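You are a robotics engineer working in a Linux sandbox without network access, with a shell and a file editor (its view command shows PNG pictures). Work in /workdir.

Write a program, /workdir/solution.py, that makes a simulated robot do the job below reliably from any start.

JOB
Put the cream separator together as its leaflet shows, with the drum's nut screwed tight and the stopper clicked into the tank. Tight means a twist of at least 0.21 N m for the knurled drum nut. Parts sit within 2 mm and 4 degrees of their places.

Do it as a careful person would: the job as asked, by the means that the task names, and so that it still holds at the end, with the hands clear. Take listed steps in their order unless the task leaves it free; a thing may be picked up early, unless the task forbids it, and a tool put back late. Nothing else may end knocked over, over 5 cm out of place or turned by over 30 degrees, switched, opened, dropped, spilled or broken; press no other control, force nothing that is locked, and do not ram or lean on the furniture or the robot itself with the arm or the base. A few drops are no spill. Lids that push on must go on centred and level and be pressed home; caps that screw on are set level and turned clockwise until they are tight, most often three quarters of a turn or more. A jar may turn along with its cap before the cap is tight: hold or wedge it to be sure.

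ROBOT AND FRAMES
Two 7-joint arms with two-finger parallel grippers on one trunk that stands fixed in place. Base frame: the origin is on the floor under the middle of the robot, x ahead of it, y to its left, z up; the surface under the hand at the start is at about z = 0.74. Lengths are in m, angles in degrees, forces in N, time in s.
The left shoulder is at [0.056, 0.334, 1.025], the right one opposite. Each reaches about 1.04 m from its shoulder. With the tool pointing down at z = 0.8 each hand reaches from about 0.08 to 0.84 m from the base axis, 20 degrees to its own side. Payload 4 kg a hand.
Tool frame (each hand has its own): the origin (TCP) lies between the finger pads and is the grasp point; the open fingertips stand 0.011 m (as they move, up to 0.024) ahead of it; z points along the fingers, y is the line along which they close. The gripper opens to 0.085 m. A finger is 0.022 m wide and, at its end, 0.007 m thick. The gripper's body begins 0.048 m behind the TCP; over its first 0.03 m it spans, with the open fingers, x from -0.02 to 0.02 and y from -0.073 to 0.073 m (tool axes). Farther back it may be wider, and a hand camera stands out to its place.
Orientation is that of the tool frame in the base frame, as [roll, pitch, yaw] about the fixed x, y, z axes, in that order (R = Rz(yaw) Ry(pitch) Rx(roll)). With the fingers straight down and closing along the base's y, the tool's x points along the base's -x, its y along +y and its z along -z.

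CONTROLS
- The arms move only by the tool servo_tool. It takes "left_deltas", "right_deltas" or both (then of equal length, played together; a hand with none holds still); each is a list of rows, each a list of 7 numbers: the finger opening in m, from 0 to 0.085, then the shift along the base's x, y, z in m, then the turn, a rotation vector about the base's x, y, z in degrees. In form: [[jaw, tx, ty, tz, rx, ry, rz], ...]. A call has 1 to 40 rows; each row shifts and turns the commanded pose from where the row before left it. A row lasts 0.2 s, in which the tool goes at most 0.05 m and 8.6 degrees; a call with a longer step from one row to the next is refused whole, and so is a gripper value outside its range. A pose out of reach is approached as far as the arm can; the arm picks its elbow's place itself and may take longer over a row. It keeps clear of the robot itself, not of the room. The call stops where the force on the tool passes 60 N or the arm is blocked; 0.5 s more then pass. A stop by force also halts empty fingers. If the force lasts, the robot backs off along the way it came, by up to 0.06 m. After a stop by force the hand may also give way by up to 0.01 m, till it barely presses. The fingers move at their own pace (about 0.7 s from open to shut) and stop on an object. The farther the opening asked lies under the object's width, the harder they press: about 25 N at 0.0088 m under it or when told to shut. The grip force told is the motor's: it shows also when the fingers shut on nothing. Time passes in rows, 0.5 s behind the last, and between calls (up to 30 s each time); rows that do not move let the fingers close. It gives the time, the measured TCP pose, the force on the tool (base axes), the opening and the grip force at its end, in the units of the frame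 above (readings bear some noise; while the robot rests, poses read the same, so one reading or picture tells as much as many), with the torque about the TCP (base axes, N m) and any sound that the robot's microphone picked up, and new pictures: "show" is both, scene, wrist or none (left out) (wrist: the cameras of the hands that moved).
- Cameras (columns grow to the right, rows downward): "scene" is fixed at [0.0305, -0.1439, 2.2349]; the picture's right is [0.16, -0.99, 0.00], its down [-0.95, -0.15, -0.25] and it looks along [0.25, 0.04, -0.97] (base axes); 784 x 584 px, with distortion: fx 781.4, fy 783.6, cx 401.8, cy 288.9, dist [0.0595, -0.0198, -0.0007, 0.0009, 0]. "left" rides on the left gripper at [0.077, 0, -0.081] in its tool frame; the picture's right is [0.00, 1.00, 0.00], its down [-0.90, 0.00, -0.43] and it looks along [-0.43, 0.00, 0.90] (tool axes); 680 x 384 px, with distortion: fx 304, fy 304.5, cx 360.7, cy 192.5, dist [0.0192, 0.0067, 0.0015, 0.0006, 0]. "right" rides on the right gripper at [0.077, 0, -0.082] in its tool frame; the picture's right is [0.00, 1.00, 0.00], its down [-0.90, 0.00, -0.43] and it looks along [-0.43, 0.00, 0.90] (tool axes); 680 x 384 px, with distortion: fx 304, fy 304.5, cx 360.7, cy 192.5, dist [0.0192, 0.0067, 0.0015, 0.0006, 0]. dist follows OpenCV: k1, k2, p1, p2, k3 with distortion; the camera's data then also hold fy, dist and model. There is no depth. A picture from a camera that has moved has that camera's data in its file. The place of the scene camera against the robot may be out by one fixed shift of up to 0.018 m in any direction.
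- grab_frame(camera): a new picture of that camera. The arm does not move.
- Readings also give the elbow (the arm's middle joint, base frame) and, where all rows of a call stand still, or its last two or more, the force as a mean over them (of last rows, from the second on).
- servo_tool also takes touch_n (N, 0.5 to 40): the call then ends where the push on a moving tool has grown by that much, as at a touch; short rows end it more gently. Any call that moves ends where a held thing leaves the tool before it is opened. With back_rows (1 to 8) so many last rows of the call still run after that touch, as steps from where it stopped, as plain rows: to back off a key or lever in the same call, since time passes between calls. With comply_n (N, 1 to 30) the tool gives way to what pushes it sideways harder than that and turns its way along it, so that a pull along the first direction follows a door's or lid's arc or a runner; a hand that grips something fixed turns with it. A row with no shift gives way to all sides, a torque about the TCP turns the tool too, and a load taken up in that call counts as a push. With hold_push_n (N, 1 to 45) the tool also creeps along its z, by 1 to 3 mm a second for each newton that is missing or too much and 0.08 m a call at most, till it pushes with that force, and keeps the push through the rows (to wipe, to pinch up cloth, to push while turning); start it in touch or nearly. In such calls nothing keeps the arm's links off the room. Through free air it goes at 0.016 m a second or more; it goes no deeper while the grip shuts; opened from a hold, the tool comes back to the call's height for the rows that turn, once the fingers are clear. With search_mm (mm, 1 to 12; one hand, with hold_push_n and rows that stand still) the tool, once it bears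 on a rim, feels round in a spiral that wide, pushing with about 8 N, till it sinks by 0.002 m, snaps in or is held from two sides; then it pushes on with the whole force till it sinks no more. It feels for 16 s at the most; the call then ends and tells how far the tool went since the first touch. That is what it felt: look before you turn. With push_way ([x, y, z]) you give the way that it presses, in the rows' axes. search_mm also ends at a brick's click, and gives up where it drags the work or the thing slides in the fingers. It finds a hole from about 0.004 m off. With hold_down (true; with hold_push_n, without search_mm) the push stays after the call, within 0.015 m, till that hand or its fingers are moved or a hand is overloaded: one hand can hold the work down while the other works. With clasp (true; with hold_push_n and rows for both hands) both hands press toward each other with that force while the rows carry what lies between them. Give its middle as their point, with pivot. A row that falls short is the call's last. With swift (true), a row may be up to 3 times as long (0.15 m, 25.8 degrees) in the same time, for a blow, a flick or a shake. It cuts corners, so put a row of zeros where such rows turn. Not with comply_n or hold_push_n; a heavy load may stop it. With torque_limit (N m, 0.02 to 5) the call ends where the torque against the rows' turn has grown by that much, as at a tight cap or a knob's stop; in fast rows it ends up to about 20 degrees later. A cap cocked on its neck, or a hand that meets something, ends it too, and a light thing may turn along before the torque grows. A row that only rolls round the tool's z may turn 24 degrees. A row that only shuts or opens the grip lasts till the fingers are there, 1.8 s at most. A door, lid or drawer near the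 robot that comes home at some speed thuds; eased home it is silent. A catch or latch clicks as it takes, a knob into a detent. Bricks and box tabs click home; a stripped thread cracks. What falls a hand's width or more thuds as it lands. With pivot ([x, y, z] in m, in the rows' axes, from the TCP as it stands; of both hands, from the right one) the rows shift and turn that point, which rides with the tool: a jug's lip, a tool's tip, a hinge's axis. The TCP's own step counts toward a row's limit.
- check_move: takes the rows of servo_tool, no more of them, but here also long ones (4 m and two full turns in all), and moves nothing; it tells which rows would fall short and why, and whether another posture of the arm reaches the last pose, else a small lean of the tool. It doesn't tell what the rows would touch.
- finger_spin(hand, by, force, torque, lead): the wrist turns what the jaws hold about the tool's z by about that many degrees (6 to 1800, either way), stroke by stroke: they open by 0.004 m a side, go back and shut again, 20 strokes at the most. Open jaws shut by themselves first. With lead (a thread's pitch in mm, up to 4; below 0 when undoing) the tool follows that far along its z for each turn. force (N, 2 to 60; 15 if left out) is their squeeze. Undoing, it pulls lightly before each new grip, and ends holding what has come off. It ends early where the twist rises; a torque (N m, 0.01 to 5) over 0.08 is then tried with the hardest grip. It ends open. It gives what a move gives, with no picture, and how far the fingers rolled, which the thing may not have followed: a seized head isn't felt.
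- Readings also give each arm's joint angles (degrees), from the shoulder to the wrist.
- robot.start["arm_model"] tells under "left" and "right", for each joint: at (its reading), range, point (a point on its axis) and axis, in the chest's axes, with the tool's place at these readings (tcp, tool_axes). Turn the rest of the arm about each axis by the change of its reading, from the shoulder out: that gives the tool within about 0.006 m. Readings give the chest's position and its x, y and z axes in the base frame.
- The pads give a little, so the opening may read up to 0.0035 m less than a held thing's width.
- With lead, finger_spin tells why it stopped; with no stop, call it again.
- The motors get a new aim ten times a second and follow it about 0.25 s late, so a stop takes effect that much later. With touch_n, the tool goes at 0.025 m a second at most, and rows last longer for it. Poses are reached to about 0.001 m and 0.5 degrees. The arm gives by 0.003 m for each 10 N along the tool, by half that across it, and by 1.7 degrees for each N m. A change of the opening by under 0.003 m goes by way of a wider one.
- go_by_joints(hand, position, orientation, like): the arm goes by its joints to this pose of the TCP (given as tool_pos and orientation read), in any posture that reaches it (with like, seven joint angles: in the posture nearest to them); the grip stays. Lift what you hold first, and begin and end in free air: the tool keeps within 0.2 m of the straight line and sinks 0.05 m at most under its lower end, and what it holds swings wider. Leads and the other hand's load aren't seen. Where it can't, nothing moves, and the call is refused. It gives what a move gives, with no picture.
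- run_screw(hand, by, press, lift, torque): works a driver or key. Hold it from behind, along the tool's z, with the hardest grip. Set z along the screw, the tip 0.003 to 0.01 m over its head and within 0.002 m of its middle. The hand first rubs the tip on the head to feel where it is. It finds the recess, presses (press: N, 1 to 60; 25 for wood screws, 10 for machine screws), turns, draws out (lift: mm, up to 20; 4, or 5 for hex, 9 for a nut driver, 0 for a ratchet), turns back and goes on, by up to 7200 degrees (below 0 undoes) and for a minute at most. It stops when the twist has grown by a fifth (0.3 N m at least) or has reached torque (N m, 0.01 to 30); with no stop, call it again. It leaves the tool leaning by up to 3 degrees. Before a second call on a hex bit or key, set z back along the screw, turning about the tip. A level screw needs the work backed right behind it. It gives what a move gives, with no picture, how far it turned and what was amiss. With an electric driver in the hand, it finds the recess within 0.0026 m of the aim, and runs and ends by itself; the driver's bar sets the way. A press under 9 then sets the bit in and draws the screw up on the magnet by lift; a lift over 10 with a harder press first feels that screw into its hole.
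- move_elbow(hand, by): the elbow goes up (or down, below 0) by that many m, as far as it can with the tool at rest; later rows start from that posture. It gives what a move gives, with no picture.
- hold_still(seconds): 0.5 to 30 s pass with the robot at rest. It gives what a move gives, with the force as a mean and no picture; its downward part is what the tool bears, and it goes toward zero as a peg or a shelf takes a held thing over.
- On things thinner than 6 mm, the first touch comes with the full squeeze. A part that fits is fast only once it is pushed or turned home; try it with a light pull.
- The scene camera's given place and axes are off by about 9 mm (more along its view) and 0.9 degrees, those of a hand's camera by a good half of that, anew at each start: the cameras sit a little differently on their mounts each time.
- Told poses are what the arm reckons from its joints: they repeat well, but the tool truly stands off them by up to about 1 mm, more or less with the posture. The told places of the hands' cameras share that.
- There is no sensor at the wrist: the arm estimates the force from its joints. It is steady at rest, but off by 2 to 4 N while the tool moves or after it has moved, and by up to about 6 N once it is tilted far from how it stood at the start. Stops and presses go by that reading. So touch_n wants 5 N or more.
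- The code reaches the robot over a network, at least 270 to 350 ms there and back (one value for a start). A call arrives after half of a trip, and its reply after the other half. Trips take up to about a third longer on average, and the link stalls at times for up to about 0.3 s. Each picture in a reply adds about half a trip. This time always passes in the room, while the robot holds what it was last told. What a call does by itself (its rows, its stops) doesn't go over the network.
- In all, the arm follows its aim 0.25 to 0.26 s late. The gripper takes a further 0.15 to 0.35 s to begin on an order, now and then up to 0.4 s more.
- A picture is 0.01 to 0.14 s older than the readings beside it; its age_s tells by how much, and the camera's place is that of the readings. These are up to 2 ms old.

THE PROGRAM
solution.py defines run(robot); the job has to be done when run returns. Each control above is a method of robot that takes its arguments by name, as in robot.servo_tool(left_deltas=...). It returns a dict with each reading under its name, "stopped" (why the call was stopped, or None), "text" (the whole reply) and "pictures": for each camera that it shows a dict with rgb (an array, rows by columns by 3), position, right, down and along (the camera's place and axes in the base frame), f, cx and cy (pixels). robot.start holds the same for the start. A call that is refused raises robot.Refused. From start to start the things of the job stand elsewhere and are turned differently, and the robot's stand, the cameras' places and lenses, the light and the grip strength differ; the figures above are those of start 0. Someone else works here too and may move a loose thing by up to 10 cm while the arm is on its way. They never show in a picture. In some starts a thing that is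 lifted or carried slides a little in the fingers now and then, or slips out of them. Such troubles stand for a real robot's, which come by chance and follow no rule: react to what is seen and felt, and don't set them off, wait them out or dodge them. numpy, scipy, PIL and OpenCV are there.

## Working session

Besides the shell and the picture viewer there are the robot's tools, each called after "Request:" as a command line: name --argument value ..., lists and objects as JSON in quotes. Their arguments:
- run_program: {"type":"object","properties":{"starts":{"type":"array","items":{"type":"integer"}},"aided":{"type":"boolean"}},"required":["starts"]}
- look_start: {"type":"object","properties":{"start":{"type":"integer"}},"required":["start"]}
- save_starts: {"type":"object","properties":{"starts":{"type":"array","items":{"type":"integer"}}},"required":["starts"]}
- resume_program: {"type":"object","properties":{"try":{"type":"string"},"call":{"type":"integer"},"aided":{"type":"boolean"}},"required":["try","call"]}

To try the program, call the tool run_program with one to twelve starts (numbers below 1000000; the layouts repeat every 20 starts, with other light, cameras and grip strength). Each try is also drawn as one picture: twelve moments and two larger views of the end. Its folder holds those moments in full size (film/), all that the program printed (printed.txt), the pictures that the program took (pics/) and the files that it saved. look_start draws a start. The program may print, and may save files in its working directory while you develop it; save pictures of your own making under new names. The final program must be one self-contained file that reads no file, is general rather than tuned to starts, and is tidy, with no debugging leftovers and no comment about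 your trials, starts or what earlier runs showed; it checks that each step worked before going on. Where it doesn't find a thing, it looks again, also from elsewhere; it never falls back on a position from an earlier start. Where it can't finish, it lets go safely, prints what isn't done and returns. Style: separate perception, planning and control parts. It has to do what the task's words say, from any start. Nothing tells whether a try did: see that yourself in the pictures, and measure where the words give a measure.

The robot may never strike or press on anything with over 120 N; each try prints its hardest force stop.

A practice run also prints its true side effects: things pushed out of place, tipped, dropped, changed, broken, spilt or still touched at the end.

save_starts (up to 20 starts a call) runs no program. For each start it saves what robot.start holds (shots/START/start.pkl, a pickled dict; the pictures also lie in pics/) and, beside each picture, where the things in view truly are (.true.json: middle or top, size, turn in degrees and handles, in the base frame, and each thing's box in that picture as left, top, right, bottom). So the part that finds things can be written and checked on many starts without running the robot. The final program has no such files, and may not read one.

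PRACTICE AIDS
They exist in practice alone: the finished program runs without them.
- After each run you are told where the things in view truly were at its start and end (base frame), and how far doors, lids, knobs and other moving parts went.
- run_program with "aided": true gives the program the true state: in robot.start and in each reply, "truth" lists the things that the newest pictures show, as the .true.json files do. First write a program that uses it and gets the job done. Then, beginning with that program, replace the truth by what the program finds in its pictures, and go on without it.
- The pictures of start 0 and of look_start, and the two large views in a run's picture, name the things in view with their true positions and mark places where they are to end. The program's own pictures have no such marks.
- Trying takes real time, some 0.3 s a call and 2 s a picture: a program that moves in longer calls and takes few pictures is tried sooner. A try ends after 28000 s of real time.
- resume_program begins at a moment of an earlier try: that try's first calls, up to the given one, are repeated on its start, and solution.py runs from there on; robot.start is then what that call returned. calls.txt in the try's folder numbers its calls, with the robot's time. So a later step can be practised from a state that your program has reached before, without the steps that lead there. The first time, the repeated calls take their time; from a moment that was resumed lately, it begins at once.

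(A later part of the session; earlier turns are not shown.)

```bash
cd /workdir && cat src/00_head.py src/10_parts.py
```

```text
"""Puts the cream separator together in the order of its leaflet.

Perception matches turned-part models to the edges and colours in the hand cameras' pictures,
planning picks arm, grasp and path from the arm model and the things found, and control
carries the steps out and checks each of them.
"""
from contextlib import suppress
from dataclasses import dataclass, field, replace
from functools import cache
from itertools import islice, product

import cv2
import numpy as np
from scipy.spatial.transform import Rotation

MM = 0.001
TABLE = 0.74
UP = np.array([0.0, 0.0, 1.0])
DOWN = np.diag([-1.0, 1.0, -1.0])
UNMOVED = np.zeros((1, 3))
SIDES = ("left", "right")
GOLDEN_ANGLE = 137.5


def turn(axis, degrees):
    return Rotation.from_euler(axis, degrees, degrees=True).as_matrix()


def rotvec_matrix(v):
    """Rotation matrices (..., 3, 3) of rotation vectors (..., 3) in radians."""
    v = np.asarray(v, float)
    return Rotation.from_rotvec(v.reshape(-1, 3)).as_matrix().reshape(v.shape[:-1] + (3, 3))


def heading(degrees):
    a = np.radians(degrees)
    return np.stack([np.cos(a), np.sin(a), np.zeros_like(a)], -1)


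def azimuth(v):
    return np.degrees(np.arctan2(v[..., 1], v[..., 0]))


def wrap(degrees):
    return (degrees + 180) % 360 - 180


def unit(v):
    return v / (np.linalg.norm(v, axis=-1, keepdims=True) + 1e-12)


def angle_between(a, b):
    """Degrees between two unit vectors."""
    return np.degrees(np.arccos(np.clip(a @ b, -1, 1)))


def level_distance(a, b):
    return np.linalg.norm((a - b)[..., :2], axis=-1)


def at_height(p, z):
    return np.array([p[0], p[1], z])


def box_corners(low, high):
    return np.array(list(product(*zip(low, high))), float)


def box_gap(points, low, high):
    """How far the points are from a box; below 0 inside it."""
    out = np.maximum(low - points, points - high)
    return np.linalg.norm(np.maximum(out, 0), axis=-1) + np.minimum(out.max(-1), 0)


def grid(half_width, step, heights=(0.0,)):
    ticks = np.arange(-round(half_width / step), round(half_width / step) + 1) * step
    return np.stack(np.meshgrid(ticks, ticks, heights, indexing="ij"), -1).reshape(-1, 3)


# ----------------------------------------------------------------------------------------------
# The parts
# ----------------------------------------------------------------------------------------------

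class Shape:
    """A turned part, given by its section in mm: (radius, height) corners, clockwise from the top.

    The `shown` corners make the edges of the standing part; those `under` it close the section.
    `lines` are straight edges, and `blocks` boxes, of what stands out from the turned body.
    """

    def __init__(self, name, paint, shown, under=(), lines=(), blocks=()):
        self.name, self.paint = name, paint
        self.section = np.array([*shown, *under], float) * MM
        self.circles = self.section[:len(shown)]
        self.lines = np.reshape(lines, (-1, 2, 3)) * MM
        self.blocks = np.reshape(blocks, (-1, 2, 3)) * MM
        self.radius, self.height = self.section.max(0)
        extremes = np.array([(self.radius, 0, 0), *self.blocks.reshape(-1, 3)])
        self.span = np.linalg.norm(extremes - self.height / 2 * UP, axis=1).max()
        self.sides = np.roll(self.section, -1, 0) - self.section
        self.normals = unit(self.sides[:, ::-1] * [-1, 1])
        self.skin, self.skin_normals = self.spread(400)

    def spread(self, count):
        """Points spread evenly over the turned surface, and their normals."""
        fine = (self.section[:, None] + np.linspace(0.01, 0.99, 50)[:, None] * self.sides[:, None]).reshape(-1, 2)
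        area = np.cumsum(fine[:, 0] * np.repeat(np.linalg.norm(self.sides, axis=1), 50))
        picks = np.searchsorted(area, (np.arange(count) + 0.5) / count * area[-1])
        ways = heading(GOLDEN_ANGLE * np.arange(count))
        return tuple(rz[:, :1] * ways + rz[:, 1:] * UP for rz in (fine[picks], self.normals[picks // 50]))


def channel(half_width):
    """Edges and box of a spout's open channel, which points along the part's x."""
    lines = [[(64, s * y, 24.2), (132, s * y, 19.4)] for s in (-1, 1) for y in (half_width, half_width - 3)]
    return dict(lines=lines, blocks=[[(60, -half_width, 4), (133, half_width, 24)]])


HOUSING = Shape("housing", "blue", [(58, 75), (58, 95), (62, 95)], [(62, 70), (78, 6), (78, 0), (0, 0), (0, 75)],
                lines=[[(s * a[0], a[1], 5), (s * b[0], b[1], 5)] for s in (-1, 1)
                       for a, b in [((80, -11.8), (100, -11.8)), ((80, 11.8), (100, 11.8)), ((100, -10), (100, 10))]],
                blocks=[[(76, -11.8, 0), (100, 11.8, 8)], [(-100, -11.8, 0), (-76, 11.8, 8)]])
BASE = Shape("drum base", "grey", [(6.1, 88.6), (8.1, 86.4), (8, 32), (13.7, 27.9), (23.1, 19), (29.1, 18.5),
                                   (30.2, 13.9), (37.4, 14.4), (37, 0)], [(0, 0), (0, 88.6)])
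RING = Shape("sealing ring", "red", [(31.1, 1.3), (30.9, 4.9), (36.4, 4.1), (36.1, 1.9)], [(33.5, 0)])
DISC = Shape("cone disc", "grey", [(8.9, 11.8), (8.8, 14.3), (15.1, 14.9), (29.3, 2.3), (28.9, 0.6)],
             [(27, 0), (14, 12)])
PARTING = Shape("parting disc", "grey", [(8.6, 32.8), (11.8, 32.9), (11.9, 15.1), (14.9, 14.8), (29.3, 2.3),
                                         (28.9, 0.7)], [(27, 0), (14, 12), (8.6, 12)])
HOOD = Shape("drum hood", "grey", [(8.8, 56.6), (17.5, 56.8), (17.6, 41.4), (36.9, 25.1), (36.6, 0.3)],
             [(34, 0), (34, 23), (15, 40), (15, 53), (8.8, 53)])
NUT = Shape("drum nut", "yellow", [(8.4, 0), (8.2, 13), (14.7, 12.8), (14.7, 0.8)])
BLUE = Shape("blue spout", "blue", [(39.6, 8), (39.5, 24), (42.8, 24), (42.5, 11), (58, 11.5), (57.8, 42), (62.1, 42),
                                    (62.1, 8)], [(57, 8), (57, 0), (54, 0), (54, 8)], **channel(16))
YELLOW = Shape("yellow spout", "yellow", [(28.6, 8), (28.5, 24), (31.8, 24), (31.5, 11), (58, 11.5), (57.8, 45),
                                          (62.1, 45), (62.1, 8)], [(57, 8), (57, 0), (54, 0), (54, 8)], **channel(11))
CHAMBER = Shape("float chamber", "grey", [(24, 11), (23.8, 21.6), (27.2, 21.7), (27, 11), (58, 11.5), (57.8, 43),
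                                          (62.2, 43), (62.2, 8)], [(57, 8), (57, 0), (0, 0), (0, 11)])
FLOAT = Shape("float", "red", [(7, 27.2), (7, 13.5), (22, 12.3), (22, 2.5)], [(20, 0), (0, 0), (0, 27.2)])
TANK = Shape("milk tank", "grey", [(5.6, 22), (5.6, 11), (57.8, 11), (86.8, 45.5), (86.8, 100), (90.2, 100),
                                   (90.2, 44)], [(60, 8), (57, 8), (57, 0), (0, 0), (0, 22)])
STOPPER = Shape("stopper", "black", [(10, 115.5), (9.7, 99), (4.8, 96), (4.8, 21), (16, 13.8), (15.8, 1.2)],
                [(14, 0), (0, 0), (0, 115.5)])
PEG = Shape("peg", "wood", [(7, 34), (7, 26), (11.5, 26), (11.5, 0)], [(0, 0), (0, 34)])


@dataclass(eq=False)
class Body:
    """A shape at a pose: `p` is the middle of its foot and `R` its axes."""
    shape: Shape
    p: np.ndarray
    R: np.ndarray = field(default_factory=lambda: np.eye(3))
    match: float = 0.0

    @property
    def tilt(self):
        return angle_between(self.R[:, 2], UP)

    @property
    def yaw(self):
        return azimuth(self.R[:, 0])

    @property
    def middle(self):
        return self.p + self.R[:, 2] * self.shape.height / 2

    @property
    def bottom(self):
        """The height of its lowest point."""
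        return self.p[2] + (self.shape.section @ [-np.hypot(*self.R[:2, 2]), self.R[2, 2]]).min()

    @property
    def skin(self):
        """Points on what faces up; the sides mirror the table's colour."""
        upper = self.shape.skin[self.shape.skin_normals @ self.R[2] > 0.4]
        return self.world(upper[::max(1, len(upper) // 40)])

    @property
    def hulls(self):
        """Sets of points whose convex hulls make up the body, with a small margin."""
        turned = [(radius + 2 * MM) * heading(np.arange(0, 360, 15)) + z * UP for radius, z in self.shape.section]
        boxes = [box_corners(*block) for block in self.shape.blocks]
        return [self.world(points) for points in (np.vstack(turned), *boxes)]

    def world(self, points):
        return points @ self.R.T + self.p

    def local(self, points):
        return (points - self.p) @ self.R

    def moved(self, step):
        """The body shifted by step[:3] and turned about its foot by the rotation vector step[3:]."""
        return replace(self, p=self.p + step[:3], R=rotvec_matrix(step[3:]) @ self.R)

    def gap(self, points):
        """How far the points are from the body; below 0 inside it."""
        shape, local = self.shape, self.local(points)
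        offset = np.stack([np.hypot(local[:, 0], local[:, 1]), local[:, 2]], -1)[:, None] - shape.section
        share = np.clip((offset * shape.sides).sum(-1) / (shape.sides ** 2).sum(-1), 0, 1)
        gap = np.linalg.norm(offset - share[..., None] * shape.sides, axis=-1).min(1)
        beside = (offset[..., 1] > 0) != (offset[..., 1] > shape.sides[:, 1])
        inside = (beside & ((offset * shape.normals).sum(-1) * shape.sides[:, 1] > 0)).sum(1) % 2
        return np.min([np.where(inside, -gap, gap), *(box_gap(local, *block) for block in shape.blocks)], 0)


def finger_tip(jaw):
    """How far the fingertips stand ahead of the TCP at this opening."""
    return np.sqrt(0.0571 ** 2 - (jaw / 2 - 0.005) ** 2) - 0.0325
```

```bash
cd /workdir && cat src/60_plan.py src/70_arm.py
```

```text
# ----------------------------------------------------------------------------------------------
# Planning: grips, steps and routes
# ----------------------------------------------------------------------------------------------

class Unfinished(Exception):
    """The job can't be taken further."""


@dataclass
class Grip:
    """How a part is taken, in m and degrees.

    The pads touch `height` above its foot and `ahead` of the TCP, and the fingertips stay above `lowest`. With a
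    `wall`, its wall at that radius is pinched; else the whole of it. It may `swing` that far between the pads.
    """
    height: float
    ahead: float
    lowest: float
    opening: float
    shut: float
    width: float
    swing: float
    leans: tuple
    wall: float = 0.0

    def holds(self, width):
        return -min(0.003, 0.6 * self.width) < width - self.width < 0.004


SLIGHT = (0, -10, 10, -18, 18)
WIDE = (0, -15, 15, -25, 25, -35, 35)
WIDEST = (*WIDE, -45, 45, -55, 55)
GRIPS = {
    BASE: Grip(0.071, 0.005, 0.04, 0.042, 0.0, 0.0156, 45, SLIGHT),
    RING: Grip(0.0025, 0.0105, -0.007, 0.085, 0.066, 0.0718, 45, SLIGHT),
    DISC: Grip(0.001, 0.013, -0.008, 0.075, 0.048, 0.0562, 45, SLIGHT),
    PARTING: Grip(0.025, 0.015, 0.014, 0.046, 0.0, 0.0239, 9, SLIGHT),
    HOOD: Grip(0.0495, 0.0145, 0.038, 0.058, 0.0, 0.0331, 21, SLIGHT),
    NUT: Grip(0.0075, 0.018, 0.0015, 0.05, 0.0, 0.0285, 6, SLIGHT),
    BLUE: Grip(0.034, 0.016, 0.0245, 0.02, 0.0, 0.0049, 21, WIDE, wall=0.06),
    YELLOW: Grip(0.033, 0.013, 0.018, 0.02, 0.0, 0.0049, 21, WIDE, wall=0.06),
    CHAMBER: Grip(0.031, 0.013, 0.016, 0.02, 0.0, 0.0049, 21, WIDE, wall=0.06),
    FLOAT: Grip(0.021, 0.017, 0.0135, 0.034, 0.0, 0.0141, 3, WIDEST),
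    TANK: Grip(0.081, 0.005, 0.055, 0.024, 0.0, 0.0019, 21, WIDE, wall=0.0885),
    STOPPER: Grip(0.107, 0.006, 0.07, 0.045, 0.0, 0.0198, 21, WIDEST),
}
ACROSS = {
    FLOAT: Grip(0.007, 0.012, -0.02, 0.066, 0.036, 0.0435, 30, SLIGHT),
    HOOD: Grip(0.016, 0.008, -0.02, 0.085, 0.0, 0.0725, 21, SLIGHT),
}
BY_THE_ROD = Grip(0.04, 0.012, -0.02, 0.034, 0.0, 0.0096, 21, SLIGHT)


def grip_for(body, target):
    """A part that lies on its head is taken across its body, and a stopper that stays lying by its rod."""
    if body.shape is STOPPER and target.tilt > 20:
        return BY_THE_ROD
    return ACROSS[body.shape] if body.shape in ACROSS and body.tilt > 125 else GRIPS[body.shape]


@dataclass(eq=False)
class Step:
    """Where a part goes, as heights of its foot above the table: at its seat, and clear of the stack.

    It may be let go `slack` above the seat; `yaw` counts from the housing's, and `spin` is a clockwise turn at the
    seat. It is aimed at the post or pin of the part that it goes `onto`.
    """
    shape: Shape
    seat: float
    clear: float
    slack: float = 0.003
    yaw: float = None
    spin: float = 0.0
    screwed: bool = False
    onto: Shape = None


STEPS = [
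    Step(BASE, 0.075, 0.115, slack=0.004, spin=120),
    Step(RING, 0.0887, 0.178, slack=0.028),
    *(Step(DISC, 0.096 + 0.0035 * i, 0.176, slack=0.015, onto=BASE) for i in range(5)),
    Step(PARTING, 0.1135, 0.176, slack=0.008, onto=BASE),
    Step(HOOD, 0.094, 0.178, slack=0.008),
    Step(NUT, 0.151, 0.18, slack=0.0115, spin=150, screwed=True),
    Step(BLUE, 0.088, 0.178, yaw=135),
    Step(YELLOW, 0.123, 0.178, yaw=225),
    Step(CHAMBER, 0.161, 0.188),
    Step(FLOAT, 0.172, 0.222),
    Step(TANK, 0.197, 0.224),
    Step(STOPPER, 0.208, 0.236, onto=TANK),
]
HOVER, HEADROOM = 0.06, 0.03
HARD = 4.0
YAWS = np.arange(0, 360, 15.0)
LEVELS = (0.93, 0.99, 1.05, 1.11, 1.16, 1.195)


def seat_of(step, housing):
    return Body(step.shape, at_height(housing.p, TABLE + step.seat), turn("z", housing.yaw + (step.yaw or 0)))


def hold(shape, grip, lean, side, yaw):
    """The part in the frame of a tool that grips it at this lean, side and yaw of its own axes."""
    R = tool_axes(yaw, lean)
    dip = (finger_tip(grip.width) - grip.ahead) * -R[2, 2] + 0.011 * abs(R[2, 0])
    contact = side * grip.wall * R[:, 1] + max(grip.height, grip.lowest + dip) * UP
    return in_hand(Body(shape, np.zeros(3)), Pose(contact - grip.ahead * R[:, 2], R))


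def off_the_ground(held, grip, body, ground):
    """The hold with the tool raised until the fingertips just brush what the body lies on."""
    pose, half, tip = carrier(held, body), grip.width / 2 + 0.007, finger_tip(grip.width)
    tips = pose.p + box_corners((-0.011, -half, tip), (0.011, half, tip)) @ pose.R.T
    return in_hand(body, pose.shifted(max(0, (ground.level(tips) - tips[:, 2]).max() - 0.0008) * UP))


def grips_well(held, grip, body):
    """The fingers must close nearly level and have the body on their pads; the rest of the hand must miss it."""
    x, _, z = held.world(grip.height * UP)
    axes, balls = carrier(held, body).R, hand_balls(grip.opening)[PAD_BALLS:]
    on_pads = abs(x) < 0.008 and z < finger_tip(grip.width) - 0.001
    off_channel = not body.shape.blocks.size or held.R[:, 0] @ unit(held.p * [0, 1, 0]) > -0.75
    from_above = abs(axes[2, 1]) < 0.2 and axes[2, 2] < -0.3
    return on_pads and off_channel and from_above and (held.gap(balls[:, :3]) - balls[:, 3]).min() > -0.004


def tipped(target, lean, yaw):
    """The target, tipped by as much of the lean as the hand can't take up over the table; let go, it falls upright."""
    R = rotvec_matrix(np.radians(lean - np.clip(lean, -60, 45)) * target.R @ heading(yaw + 90)) @ target.R
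    return replace(target, R=R, p=target.p + (target.p[2] - replace(target, R=R).bottom) * UP)


@dataclass
class Plan:
    """The arm, grip and closing line that take a part, its pose in the hand, and where and by which step it goes."""
    arm: object
    grip: Grip
    closing: np.ndarray
    held: Body
    target: Body
    step: Step
    cost: float

    @property
    def over(self):
        """The part's pose over its target, clear of what is there."""
        return replace(self.target, p=self.target.p + (self.step.clear - self.step.seat) * UP)


def parking(side):
    return Pose(np.array([0.44, 0.36 if side > 0 else -0.32, 1.1]), tool_axes(side * 100))


def parked(arm):
    return np.linalg.norm(arm.aim.p - parking(arm.sign).p) < 0.01


def other_arm(arm):
    """What the other arm takes up while it is parked: a column over its hand, and one nearer to its shoulder."""
    hand = parking(-arm.sign).p
    return [Body(IDLE_HAND, hand), Body(IDLE_HAND, np.array([0.2, hand[1], hand[2] - 0.1]))]


def strain(arm, room, poses, balls, bodies):
    """What each pose costs (inf where it can't be taken), and the wrist's roll in it."""
    q, margin = arm.kinematics.inverse(poses)
    margin = np.minimum(margin, q[:, 3] - 10)
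    gap = clearance(poses, balls, [room, *other_arm(arm), *bodies])
    gap = np.minimum(gap, arm.kinematics.elbow_gap(q, room))
    across = np.array([-arm.sign * pose.p[1] for pose in poses])
    cost = 4 * np.maximum(0, 1 - gap / 0.025) ** 2 + 3 * np.maximum(0, 1 - margin / 32) ** 2
    cost += np.maximum(0, across / 0.1 - 1.7) ** 2
    return np.where((gap > 0.001) & (margin > 5), cost, np.inf), q[:, 6]


def station_costs(arm, world, grip, stations, place, bodies):
    """The cost of each column of tool poses; the pads may come close to what the part touches at its place."""
    balls = hand_balls(grip.opening)
    pads = np.vstack([balls[:PAD_BALLS], hand_balls(grip.width)[:PAD_BALLS]])
    under = [body for body in bodies if level_distance(body.p, place.middle) < 0.02]
    beside = [body for body in bodies if body not in under]
    against = [body for body in beside if body.gap(place.world(place.shape.skin)).min() < 0.004]
    costs, rolls = [], []
    for poses in stations:
        cost, roll = strain(arm, world.room, poses, balls, [body for body in beside if body not in against])
        free = clearance(poses, balls[PAD_BALLS:], [world.ground, *against]) > 0.002
        free &= clearance(poses, pads, [world.ground, *against]) > -0.0015
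        free &= clearance(poses, balls[PAD_BALLS:], [world.ground, *under]) > -0.004
        costs.append(np.where(free, cost, np.inf))
        rolls.append(roll)
    return np.where(np.ptp(rolls, axis=0) < 180, np.max(costs, 0), np.inf), rolls[0]


def plans(arms, world, body, target, step):
    """The ways to take the body and put it at the target, the best first."""
    shape, grip, toppled = body.shape, grip_for(body, target), body.tilt > 20 and step not in STEPS
    leans = (0,) if step.screwed else range(-135, 136, 15) if toppled else grip.leans
    holds = {key: hold(shape, grip, *key) for key in product(leans, (-1, 1) if grip.wall else (1,), YAWS)}
    ends = {key: tipped(target, key[0], key[2]) if toppled and target.tilt < 1 else target for key in holds}
    takes = {key: off_the_ground(held, grip, body, world.ground) for key, held in holds.items()}
    takes = {key: held for key, held in takes.items() if grips_well(held, grip, body)
             and ends[key].tilt - target.tilt < 0.85 * np.degrees(np.arctan2(2 * shape.radius, shape.height))}
    if not takes:
        return []
    alike = 2 if step.yaw is None else 3
    puts = [key for key in holds if key[:alike] in {taken[:alike] for taken in takes}]
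    lifts = [[carrier(held, body).shifted(z * UP) for held in takes.values()] for z in (0, HOVER / 2, HOVER)]
    heights = [(0.6 * step.slack, 0), (step.clear - step.seat, 0), (step.clear - step.seat + HEADROOM, 0)]
    heights += [(0.6 * step.slack, share * step.spin) for share in (0.5, 1) if step.spin]
    drops = [[carrier(holds[key], replace(ends[key], R=turn("z", -spin) @ ends[key].R)).shifted(z * UP) for key in puts]
             for z, spin in heights]
    found = []
    for arm in arms:
        take, take_roll = station_costs(arm, world, grip, lifts, body, world.others(body))
        put, put_roll = station_costs(arm, world, grip, drops, target, world.others(body))
        for (key, held), pose, cost, roll in zip(takes.items(), lifts[0], take, take_roll):
            same_hold = [other[:alike] == key[:alike] for other in puts]
            costs = np.where(same_hold, put + np.abs(put_roll - roll) / 200, np.inf)
            best = puts[costs.argmin()]
            cost += costs.min() + abs(roll - arm.q[6]) / 400 + 0.7 * parked(arm)
            cost += sum(0.3 + 0.9 * (abs(closing @ pose.R[:, 1]) > 0.8) for closing in arm.failed_closings)
            cost += (pose.lean + drops[0][costs.argmin()].lean + 2 * (ends[key].tilt - target.tilt)) / 50
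            if np.isfinite(cost):
                end = replace(ends[best], R=ends[best].R @ turn("z", best[2] - key[2]))
                found.append(Plan(arm, grip, pose.R[:, 1], held, end, step, cost))
    return sorted(found, key=lambda plan: plan.cost)


def stretch(start, goal, sweep, pace):
    """Poses from start to goal, eased in and out, at most `pace` and 8 degrees apart."""
    angle = np.hypot(sweep, np.degrees(np.linalg.norm(split_turn(goal.R)[1] - split_turn(start.R)[1])))
    count = int(np.ceil(max(np.linalg.norm(goal.p - start.p) / pace, angle / 8.0, 0.5)))
    steps = np.ones(count) if count < 2 else np.r_[0.5, np.ones(count - 1), 0.5]
    return between(start, goal, sweep, np.cumsum(steps) / count)


def route(kinematics, q, room, obstacles, balls, start, goal, pace):
    """The shortest way from start to goal that keeps clear and that the arm can follow, or None.

    It rises from the start, crosses over, by a hub to one side if need be, and sinks to the goal.
    """
    sweep = kinematics.sweep(q, start, goal)
    margins = np.minimum(0.02, 0.8 * gaps([start, goal], balls, obstacles).min(0) - 0.002)

    def usable(poses):
        good = (kinematics.inverse(poses)[1] > 2) & (gaps(poses, balls, obstacles) >= margins).all(1)
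        return [pose for pose, ok in zip(poses, good) if ok]

    def leg(a, b, step):
        return stretch(a, b, 0.0 if a.R is b.R else sweep, step)

    @cache
    def clear(a, b):
        return (gaps(leg(a, b, 0.015), balls, obstacles) >= margins).all()

    rises, sinks = ([end, *usable([end.lifted_to(max(z, end.p[2] + 0.03)) for z in LEVELS])] for end in (start, goal))
    hubs = usable([Pose(at_height((start.p + goal.p) / 2 + shift, z), R)
                   for shift, z, R in product(grid(0.14, 0.14), LEVELS, (start.R, goal.R))])
    ways = [list(dict.fromkeys([start, a, *hub, b, goal]))
            for a, b, hub in product(rises, sinks, [[], *([hub] for hub in hubs)])]
    ways.sort(key=lambda way: sum(np.linalg.norm(b.p - a.p) + 0.04 for a, b in zip(way, way[1:])))
    for way in islice((way for way in ways if all(clear(a, b) for a, b in zip(way, way[1:]))), 25):
        poses = [pose for a, b in zip(way, way[1:]) for pose in leg(a, b, pace)]
        if kinematics.posture_after(q, poses, room) is not None:
            return poses
    return None


def rise_to_swing(kinematics, q, room, obstacles, balls, start):
    """The way up, if need be, to where the hand keeps clear while it strays as the joints swing the elbow up."""
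    least = min(0.02, clearance([start], balls, obstacles)[0] - 0.002)

    def space(rise):
        bent, (upright, margin) = kinematics.posture_after(q, rise, room), kinematics.inverse([start, *rise][-1:])
        if bent is None or margin[0] < 2 or clearance([start, *rise], balls, obstacles).min() < least:
            return -np.inf
        places, axes = kinematics.forward(bent + np.linspace(0, 1, 12)[:, None] * (upright - bent))[:2]
        return min(0.025, clearance(list(map(Pose, places, axes)), balls, obstacles).min())

    rises = [stretch(start, start.lifted_to(z), 0.0, 0.025) for z in LEVELS if z > start.p[2] + 0.02]
    return max([[], *rises], key=space)


def choose(arms, world, body, target, step):
    """The best plan whose carry has a route, or None."""
    for plan in plans(arms, world, body, target, step)[:12]:
        start, goal = carrier(plan.held, body).shifted(HOVER * UP), carrier(plan.held, plan.over).shifted(HEADROOM * UP)
        kinematics, balls = plan.arm.kinematics, carry_balls(plan.held, plan.grip.width, goal)
        obstacles = world.obstacles(body) + other_arm(plan.arm)
        if route(kinematics, kinematics.inverse([start])[0][0], world.room, obstacles, balls, start, goal, 0.045):
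            return plan
    return None


def world_at(world, index):
    """The world as it will be when the step of that index begins."""
    stack, loose = list(world.stack), list(world.loose)
    for step in STEPS[len(stack) - 1:index]:
        loose.remove(next(body for body in loose if body.shape is step.shape))
        stack.append(seat_of(step, stack[0]))
    return replace(world, stack=stack, loose=loose)


def hardship(arms, world, body):
    """What the body's step will cost from where it lies; inf if the stack will then hit or cover it."""
    index = next(i for i, step in enumerate(STEPS) if step.shape is body.shape and i >= len(world.stack) - 1)
    later = world_at(world, index)
    outside = load_balls(body)[:, :3]
    if any(part.gap(outside).min() < 0.008 for part in later.stack[len(world.stack):]):
        return np.inf
    plan = choose(arms, later, body, seat_of(STEPS[index], later.stack[0]), STEPS[index])
    return plan.cost if plan else np.inf


def ways_aside(arms, world, body, turns):
    """Plans that put the body on free table in one of these turns, each with the world and body as they then are."""
    shape, room = body.shape, world.room
    spots = grid(0.3, 0.02) + [0.6, -0.16, TABLE]
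    spots = spots[spots[:, 0] > world.front + 0.01]
    spots = spots[room.bare(spots[:, None] + grid(shape.radius + 0.01, 0.01)).all(1)]
    space = np.min([room.gap(spots + 0.02 * UP), world.ground.board_gap(spots),
                    level_distance(spots, world.stack[0].p) - 0.12,
                    *(other.gap(spots + 0.015 * UP) for other in world.others(body))], 0) - shape.radius
    merit = np.minimum(space, 0.1) - 0.1 * level_distance(spots, np.array([0.5, -0.24, 0]))
    for spot, R in product(spots[space > 0.025][np.argsort(-merit[space > 0.025])][:12:3], turns):
        target = Body(shape, np.zeros(3), R)
        target.p = spot - at_height(target.middle, target.bottom)
        step = Step(shape, 0.0, 0.04, slack=0.012, yaw=0.0 if len(turns) > 1 else None)
        outside = load_balls(target)[:, :3] + 0.005 * UP
        if min(other.gap(outside).min() for other in (room, *world.others(body))) > 0.015:
            if plan := choose(arms, world, body, target, step):
                yield plan, replace(world, loose=[target if other is body else other for other in world.loose]), target


def set_aside(arms, world, body):
    """A plan that stands the body on free table, from where its own step is easy; or None."""
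    turns = [turn("z", yaw) for yaw in ((225, 270, 180, 315, 135, 0, 90, 45) if body.shape.blocks.size else (0,))]
    return next((plan for plan, *then in ways_aside(arms, world, body, turns) if hardship(arms, *then) < HARD), None)


def lay_aside(arms, world, body):
    """A plan that moves a toppled body, just as it lies, to where it can be stood up; or None."""
    turns = [turn("z", yaw - azimuth(body.R[:, 2])) @ body.R for yaw in (135, 180, 90, 225, 45, 270, 0, 315)]
    return next((plan for plan, *then in ways_aside(arms, world, body, turns) if set_aside(arms, *then)), None)


def next_move(arms, world, body, step):
    """The plan that takes the body to its seat or, where that is hard, to a better place first; or None."""
    plan = choose(arms, world, body, seat_of(step, world.stack[0]), step)
    if not plan or plan.cost > HARD:
        plan = set_aside(arms, world, body) or plan
    return plan or (lay_aside(arms, world, body) if body.tilt > 20 else None)


# ----------------------------------------------------------------------------------------------
# Control: one arm
# ----------------------------------------------------------------------------------------------

OPEN = 0.085
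TOUCH = 6


class Setback(Exception):
    """A step went wrong in a way that another attempt may mend."""


class Arm:
    """Moves one arm, keeps its readings and its commanded pose, and takes its camera's pictures."""

    def __init__(self, robot, side):
        self.robot, self.side, self.sign = robot, side, 1 if side == "left" else -1
        self.kinematics, self.camera = Kinematics(robot.start, side), Camera()
        self.jaw, self.sounds, self.failed_closings = OPEN, [], []
        self.grip = self.held = self.taken_at = self.axis = None
        self.read(robot.start)
        self.aim = self.pose

    def read(self, reply):
        def value(name):
            return np.array(reply[f"{self.side}_{name}"], float)

        self.reply, self.stopped = reply, reply["stopped"]
        self.pose = Pose(value("tool_pos"), Rotation.from_euler("xyz", value("orientation"), degrees=True).as_matrix())
        self.width, self.q = float(value("gripper_width")), value("joint angles")
        self.sounds += [line for line in reply["text"].splitlines() if line.startswith("heard")]

    @property
    def load(self):
        """Where the held part is."""
        return carried(self.held, self.pose)

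    def view(self):
        return View(self.reply["pictures"][self.side], self.camera, self.pose.p, self.pose.R, self.width)

    def follow(self, poses, **options):
        """Takes the commanded pose through these, a row each; tells whether it got to the end."""
        rows = []
        for pose in poses:
            spin = Rotation.from_matrix(pose.R @ self.aim.R.T).as_rotvec(degrees=True)
            rows.append([float(v) for v in (self.jaw, *(pose.p - self.aim.p), *spin)])
            self.aim = pose
        for first in range(0, len(rows), 40):
            self.read(self.robot.servo_tool(**{f"{self.side}_deltas": rows[first:first + 40]}, **options))
            if self.stopped or "hold_push_n" in options or (first + 40 >= len(rows) and not self.near(self.aim, 0.01)):
                self.aim = self.pose
            if self.stopped:
                return False
        return self.near(poses[-1], 0.01)

    def near(self, goal, distance):
        return np.linalg.norm(goal.p - self.pose.p) < distance and self.pose.turn_to(goal) < 4

    def rows(self, goal, pace):
        return stretch(self.aim, goal, self.kinematics.sweep(self.q, self.aim, goal), pace)

    def move(self, goal, pace=0.045, **options):
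        return self.follow(self.rows(goal, pace), **options)

    def look(self, goal=None, pace=0.045):
        """The view from the goal, or from here."""
        self.follow([*self.rows(goal, pace), goal] if goal else [self.aim], show="wrist")
        return self.view()

    def trim(self, goal):
        """Corrects the commanded pose until the measured one is over or at the goal."""
        for _ in range(3):
            error, twist = goal.p - self.pose.p, goal.R @ self.pose.R.T
            if np.hypot(*error[:2]) < 0.4 * MM and abs(error[2]) < MM and self.pose.turn_to(goal) < 0.6:
                break
            self.move(Pose(self.aim.p + error, twist @ self.aim.R), pace=0.015)

    def feel(self, shift, pace, force=TOUCH):
        """Moves by the shift until it touches; tells whether it did."""
        return not self.move(self.aim.shifted(shift), pace, touch_n=force)

    def set_jaw(self, opening):
        self.jaw = opening
        self.follow([self.aim])

    def swing(self, goal):
        """Goes by the joints into the elbow-up posture, if the robot can."""
        with suppress(self.robot.Refused):
            self.read(self.robot.go_by_joints(
                hand=self.side, position=goal.p.tolist(), like=self.kinematics.inverse([goal])[0][0].tolist(),
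                orientation=Rotation.from_matrix(goal.R).as_euler("xyz", degrees=True).tolist()))
            self.aim = self.pose if self.stopped else goal

    def spin(self, degrees, **options):
        """Turns what is between the fingers, stroke by stroke."""
        self.read(self.robot.finger_spin(hand=self.side, by=degrees, **options))
        self.aim, self.jaw = self.pose, min(OPEN, self.width)
```

```bash
cd /workdir && cat src/44_track.py; sed -n 1,200p src/30_fit.py
```

```text
# ----------------------------------------------------------------------------------------------
# Perception: following a part
# ----------------------------------------------------------------------------------------------

def refind(body, views, others):
    """The body fitted anew near where it was, or None if the views don't show it there."""
    near = best_shift(body, views, grid(0.012, 0.001), others)
    near = fit(near, views, (0.002, 0.002, 0.0003, 0, 0, 0), others, lines=False)
    return trim_channel(near, views, others) if near.match > CLOSE_MATCH else None


def fit_freely(body, views, others, firmness=1):
    """Fits place and tilt. A single view tells depth badly, so a known height and tilt should be kept firmly."""
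    spread = (0.002, 0.002, *np.divide((0.002, 2, 2), firmness), 0)
    return fit(body, views, spread, others, reaches=(5, 4, 3, 2, 2), lines=False)


def likeliest(expected, rivals, views, others):
    """The body fitted near where it is expected, unless one of the rivals fits clearly better."""
    def merit(body):
        apart = np.linalg.norm(body.middle - expected.middle) / MM + angle_between(body.R[:, 2], expected.R[:, 2])
        return body.match + 0.4 * paint_scores(body, views, UNMOVED, others)[0] - 0.006 * min(apart, 15)

    near = fit_freely(expected, views, others, firmness=4)
    far = max((fit_freely(body, views, others) for body in best_first(rivals)[:5]), key=merit)
    return far if merit(far) > merit(near) + 0.03 else near


def find_held(expected, view, pads, swing):
    """A held body's pose; it may have slid along the pads, or swung about their middle by that many degrees."""
    slides = grid(0.016, 0.001, np.arange(-0.014, 0.036, 0.001))
    slides = slides[slides[:, 1] == 0] @ view.tool_R.T
    swings = rotvec_matrix(np.radians(np.arange(-swing, swing + 1, 3.0))[:, None] * view.tool_R[:, 1])
    swung = [Body(expected.shape, pads + R @ (expected.p - pads), R @ expected.R) for R in swings]
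    rivals = [best_shift(body, [view], slides) for body in swung]
    return trim_channel(likeliest(expected, rivals, [view], ()), [view], (), lead=0.025)


def over_the_post(target, view, bearer, others):
    """The target moved onto the post or pin in the middle of the bearer, as this view shows it."""
    post = fit(bearer, [view], (0.002, 0.002, 0, 0, 0, 0), others)
    trusted = post.match > CLOSE_MATCH and level_distance(post.p, target.p) < 0.004
    return replace(target, p=at_height(post.p, target.p[2])) if trusted else target


def find_set_down(target, views, others):
    """A body's pose near its target, where it may have come to rest too high or askew."""
    leans = [np.eye(3), *rotvec_matrix(np.radians(6) * heading(np.arange(0, 360, 45.0)))]
    shifts = grid(0.005, 0.001, np.arange(-0.005, 0.013, 0.001))
    rivals = [best_shift(replace(target, R=R @ target.R), views, shifts, others) for R in leans]
    return trim_channel(likeliest(target, rivals, views, others), views, others)


def in_place(body, target):
    """Whether the body sits at the target, within what the cameras can tell."""
    off = body.middle - target.middle
    turned = body.shape.lines.size and abs(wrap(body.yaw - target.yaw)) > 2.2
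    return np.hypot(*off[:2]) < 0.0022 and -0.002 < off[2] < 0.0032 and body.tilt < 3 and not turned

# ----------------------------------------------------------------------------------------------
# Perception: matching models to pictures
# ----------------------------------------------------------------------------------------------

def hides(body, points, eye):
    """Which of the points the body's turned surface hides from the eye."""
    shape = body.shape
    start = body.local(points)
    ray = unit(body.local(eye) - start)
    (nr, nz), level = shape.normals.T, (shape.normals * shape.section).sum(1)
    rest, climb = level - nz * start[:, 2:], nz * ray[:, 2:]
    a = nr ** 2 * (ray[:, :2] ** 2).sum(1)[:, None] - climb ** 2
    b = nr ** 2 * (ray[:, :2] * start[:, :2]).sum(1)[:, None] + rest * climb
    c = nr ** 2 * (start[:, :2] ** 2).sum(1)[:, None] - rest ** 2
    root = np.sqrt(np.maximum(b * b - a * c, 0))
    t = (-b + np.array([root, -root])) / np.where(np.abs(a) < 1e-12, 1e-12, a)
    hit = start[:, None] + t[..., None] * ray[:, None]
    offset = np.stack([np.hypot(hit[..., 0], hit[..., 1]), hit[..., 2]], -1) - shape.section
    share = (offset * shape.sides).sum(-1) / (shape.sides ** 2).sum(-1)
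    on_side = (np.abs((offset * shape.normals).sum(-1)) < 1e-6) & (share >= 0) & (share <= 1)
    return (on_side & (t > 0.5 * MM) & (t < np.linalg.norm(points - eye, axis=1)[:, None])).any((0, 2))


def uncovered(points, view, bodies):
    """Which of the points none of the bodies hides."""
    middles = np.array([body.middle for body in bodies]) - view.eye
    sizes = np.array([body.shape.radius ** 2 + body.shape.height ** 2 / 4 for body in bodies])
    crossed = (middles ** 2).sum(1) - (unit(points - view.eye) @ middles.T) ** 2 < sizes
    seen = np.ones(len(points), bool)
    for i in np.flatnonzero(crossed.any(0)):
        near = seen & crossed[:, i]
        seen[near] = ~hides(bodies[i], points[near], view.eye)
    return seen


def along(start, end, spacing):
    count = int(np.linalg.norm(end - start) / spacing) + 1
    return start + (np.arange(count)[:, None] + 0.5) / count * (end - start), np.tile(unit(end - start), (count, 1))


def outline(body, view, others=(), lines=True):
    """Points and tangents, in the body's frame, of its edges and silhouette that the view shows."""
    shape, eye = body.shape, body.local(view.eye)
    spacing = max(2 * MM, shape.radius / 9)
    corners = shape.circles if body.tilt < 30 else np.vstack([shape.section, shape.section[:1]])
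    runs = [along(*line, spacing / 2) for line in shape.lines] if lines else []
    for radius, z in corners[:len(shape.section)][corners[:len(shape.section), 0] > 0]:
        angles = np.linspace(0, 360, max(12, int(2 * np.pi * radius / spacing)), endpoint=False)
        runs.append((radius * heading(angles) + z * UP, heading(angles + 90)))
    for a, b, (nr, nz) in zip(corners, corners[1:], shape.normals):
        facing = (nr * a[0] + nz * (a[1] - eye[2])) / (max(nr, 1e-6) * np.hypot(*eye[:2]) + 1e-12)
        if nr > 0 and abs(facing) < 1 and abs(a[1] - b[1]) > 3 * MM:
            for way in heading(azimuth(eye) + np.degrees(np.arccos(facing)) * np.array([-1, 1])):
                runs.append(along(a[0] * way + a[1] * UP, b[0] * way + b[1] * UP, spacing))
    points, tangents = (np.vstack(column) for column in zip(*runs))
    seen = uncovered(body.world(points), view, [body, *others])
    return points[seen], tangents[seen]


def edge_scores(body, views, shifts, others=()):
    """For each shift of the body, how well (0 to 1) its outline lies on edges in the views."""
    total, count = np.zeros(len(shifts)), np.full(len(shifts), 10.0)
    for view in views:
        points, tangents = outline(body, view, others, lines=False)
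        points = body.world(points)
        normals = view.across(points, tangents @ body.R.T)[1]
        ways = np.round(azimuth(normals) / 180 * EDGE_WAYS).astype(int) % EDGE_WAYS
        spots = view.spots(points, shifts)
        free = view.free.take(spots)
        total += (view.edges.take(spots + ways * view.free.size) * free).sum(1) / 255
        count += free.sum(1)
    return total / count


def best_first(bodies):
    return sorted(bodies, key=lambda body: -body.match)


def best_shift(body, views, shifts, others=()):
    scores = edge_scores(body, views, shifts, others)
    return replace(body, p=body.p + shifts[scores.argmax()], match=scores.max())


@dataclass
class Sighting:
    """Outline points of a body (in its frame) paired with the edges that a view shows next to them."""
    view: View
    points: np.ndarray
    pixels: np.ndarray
    normals: np.ndarray
    weights: np.ndarray

    def errors(self, body, mount=None):
        return ((self.view.project(body.world(self.points), mount) - self.pixels) * self.normals).sum(1)


def sight(body, views, reach, others=(), lines=True):
    found = []
    for view in views:
        points, tangents = outline(body, view, others, lines)
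        seen = view.sees(body.world(points))
        points, tangents = points[seen], tangents[seen]
        if len(points) >= 8:
            pixels, normals = view.across(body.world(points), tangents @ body.R.T)
            offsets, weights = view.find_edges(pixels, normals, reach)
            found.append(Sighting(view, points, pixels + offsets[:, None] * normals, normals, weights))
    return found


def robust_step(errors, weights, pull, spread, scale):
    """The parameter step that best zeroes errors(step), outliers aside, held to `pull` by `spread`."""
    start = errors(np.zeros(len(spread)))
    J = np.array([(errors(step) - start) / 1e-6 for step in 1e-6 * np.eye(len(spread))]).T
    prior, step = 4.0 / spread ** 2, np.zeros(len(spread))
    for _ in range(5):
        w = weights / (1 + ((start + J @ step) / scale) ** 2) ** 2
        step = np.linalg.solve((J.T * w) @ J + np.diag(prior), prior * pull - (J.T * w) @ start)
    return step


def fit(body, views, spread, others=(), reaches=(4, 3, 2, 2), lines=True):
    """Moves the body onto the views' edges; `spread` tells how far (m, m, m, degrees...) it may be off."""
    spread = np.maximum(np.r_[spread[:3], np.radians(spread[3:])], 1e-6)
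    gone = np.zeros(6)
    for reach in reaches:
        sightings = sight(body, views, reach, others, lines)
        if not sightings:
            return replace(body, match=0.0)
        weights = np.concatenate([s.weights for s in sightings])

        def errors(step):
            moved = body.moved(step)
            return np.concatenate([s.errors(moved) for s in sightings])

        step = robust_step(errors, weights, -gone, spread, reach / 2)
        match = (weights * np.exp(-0.5 * errors(step) ** 2)).sum() / (len(weights) + 10)
        body, gone = replace(body.moved(step), match=match), gone + step
    return body
```

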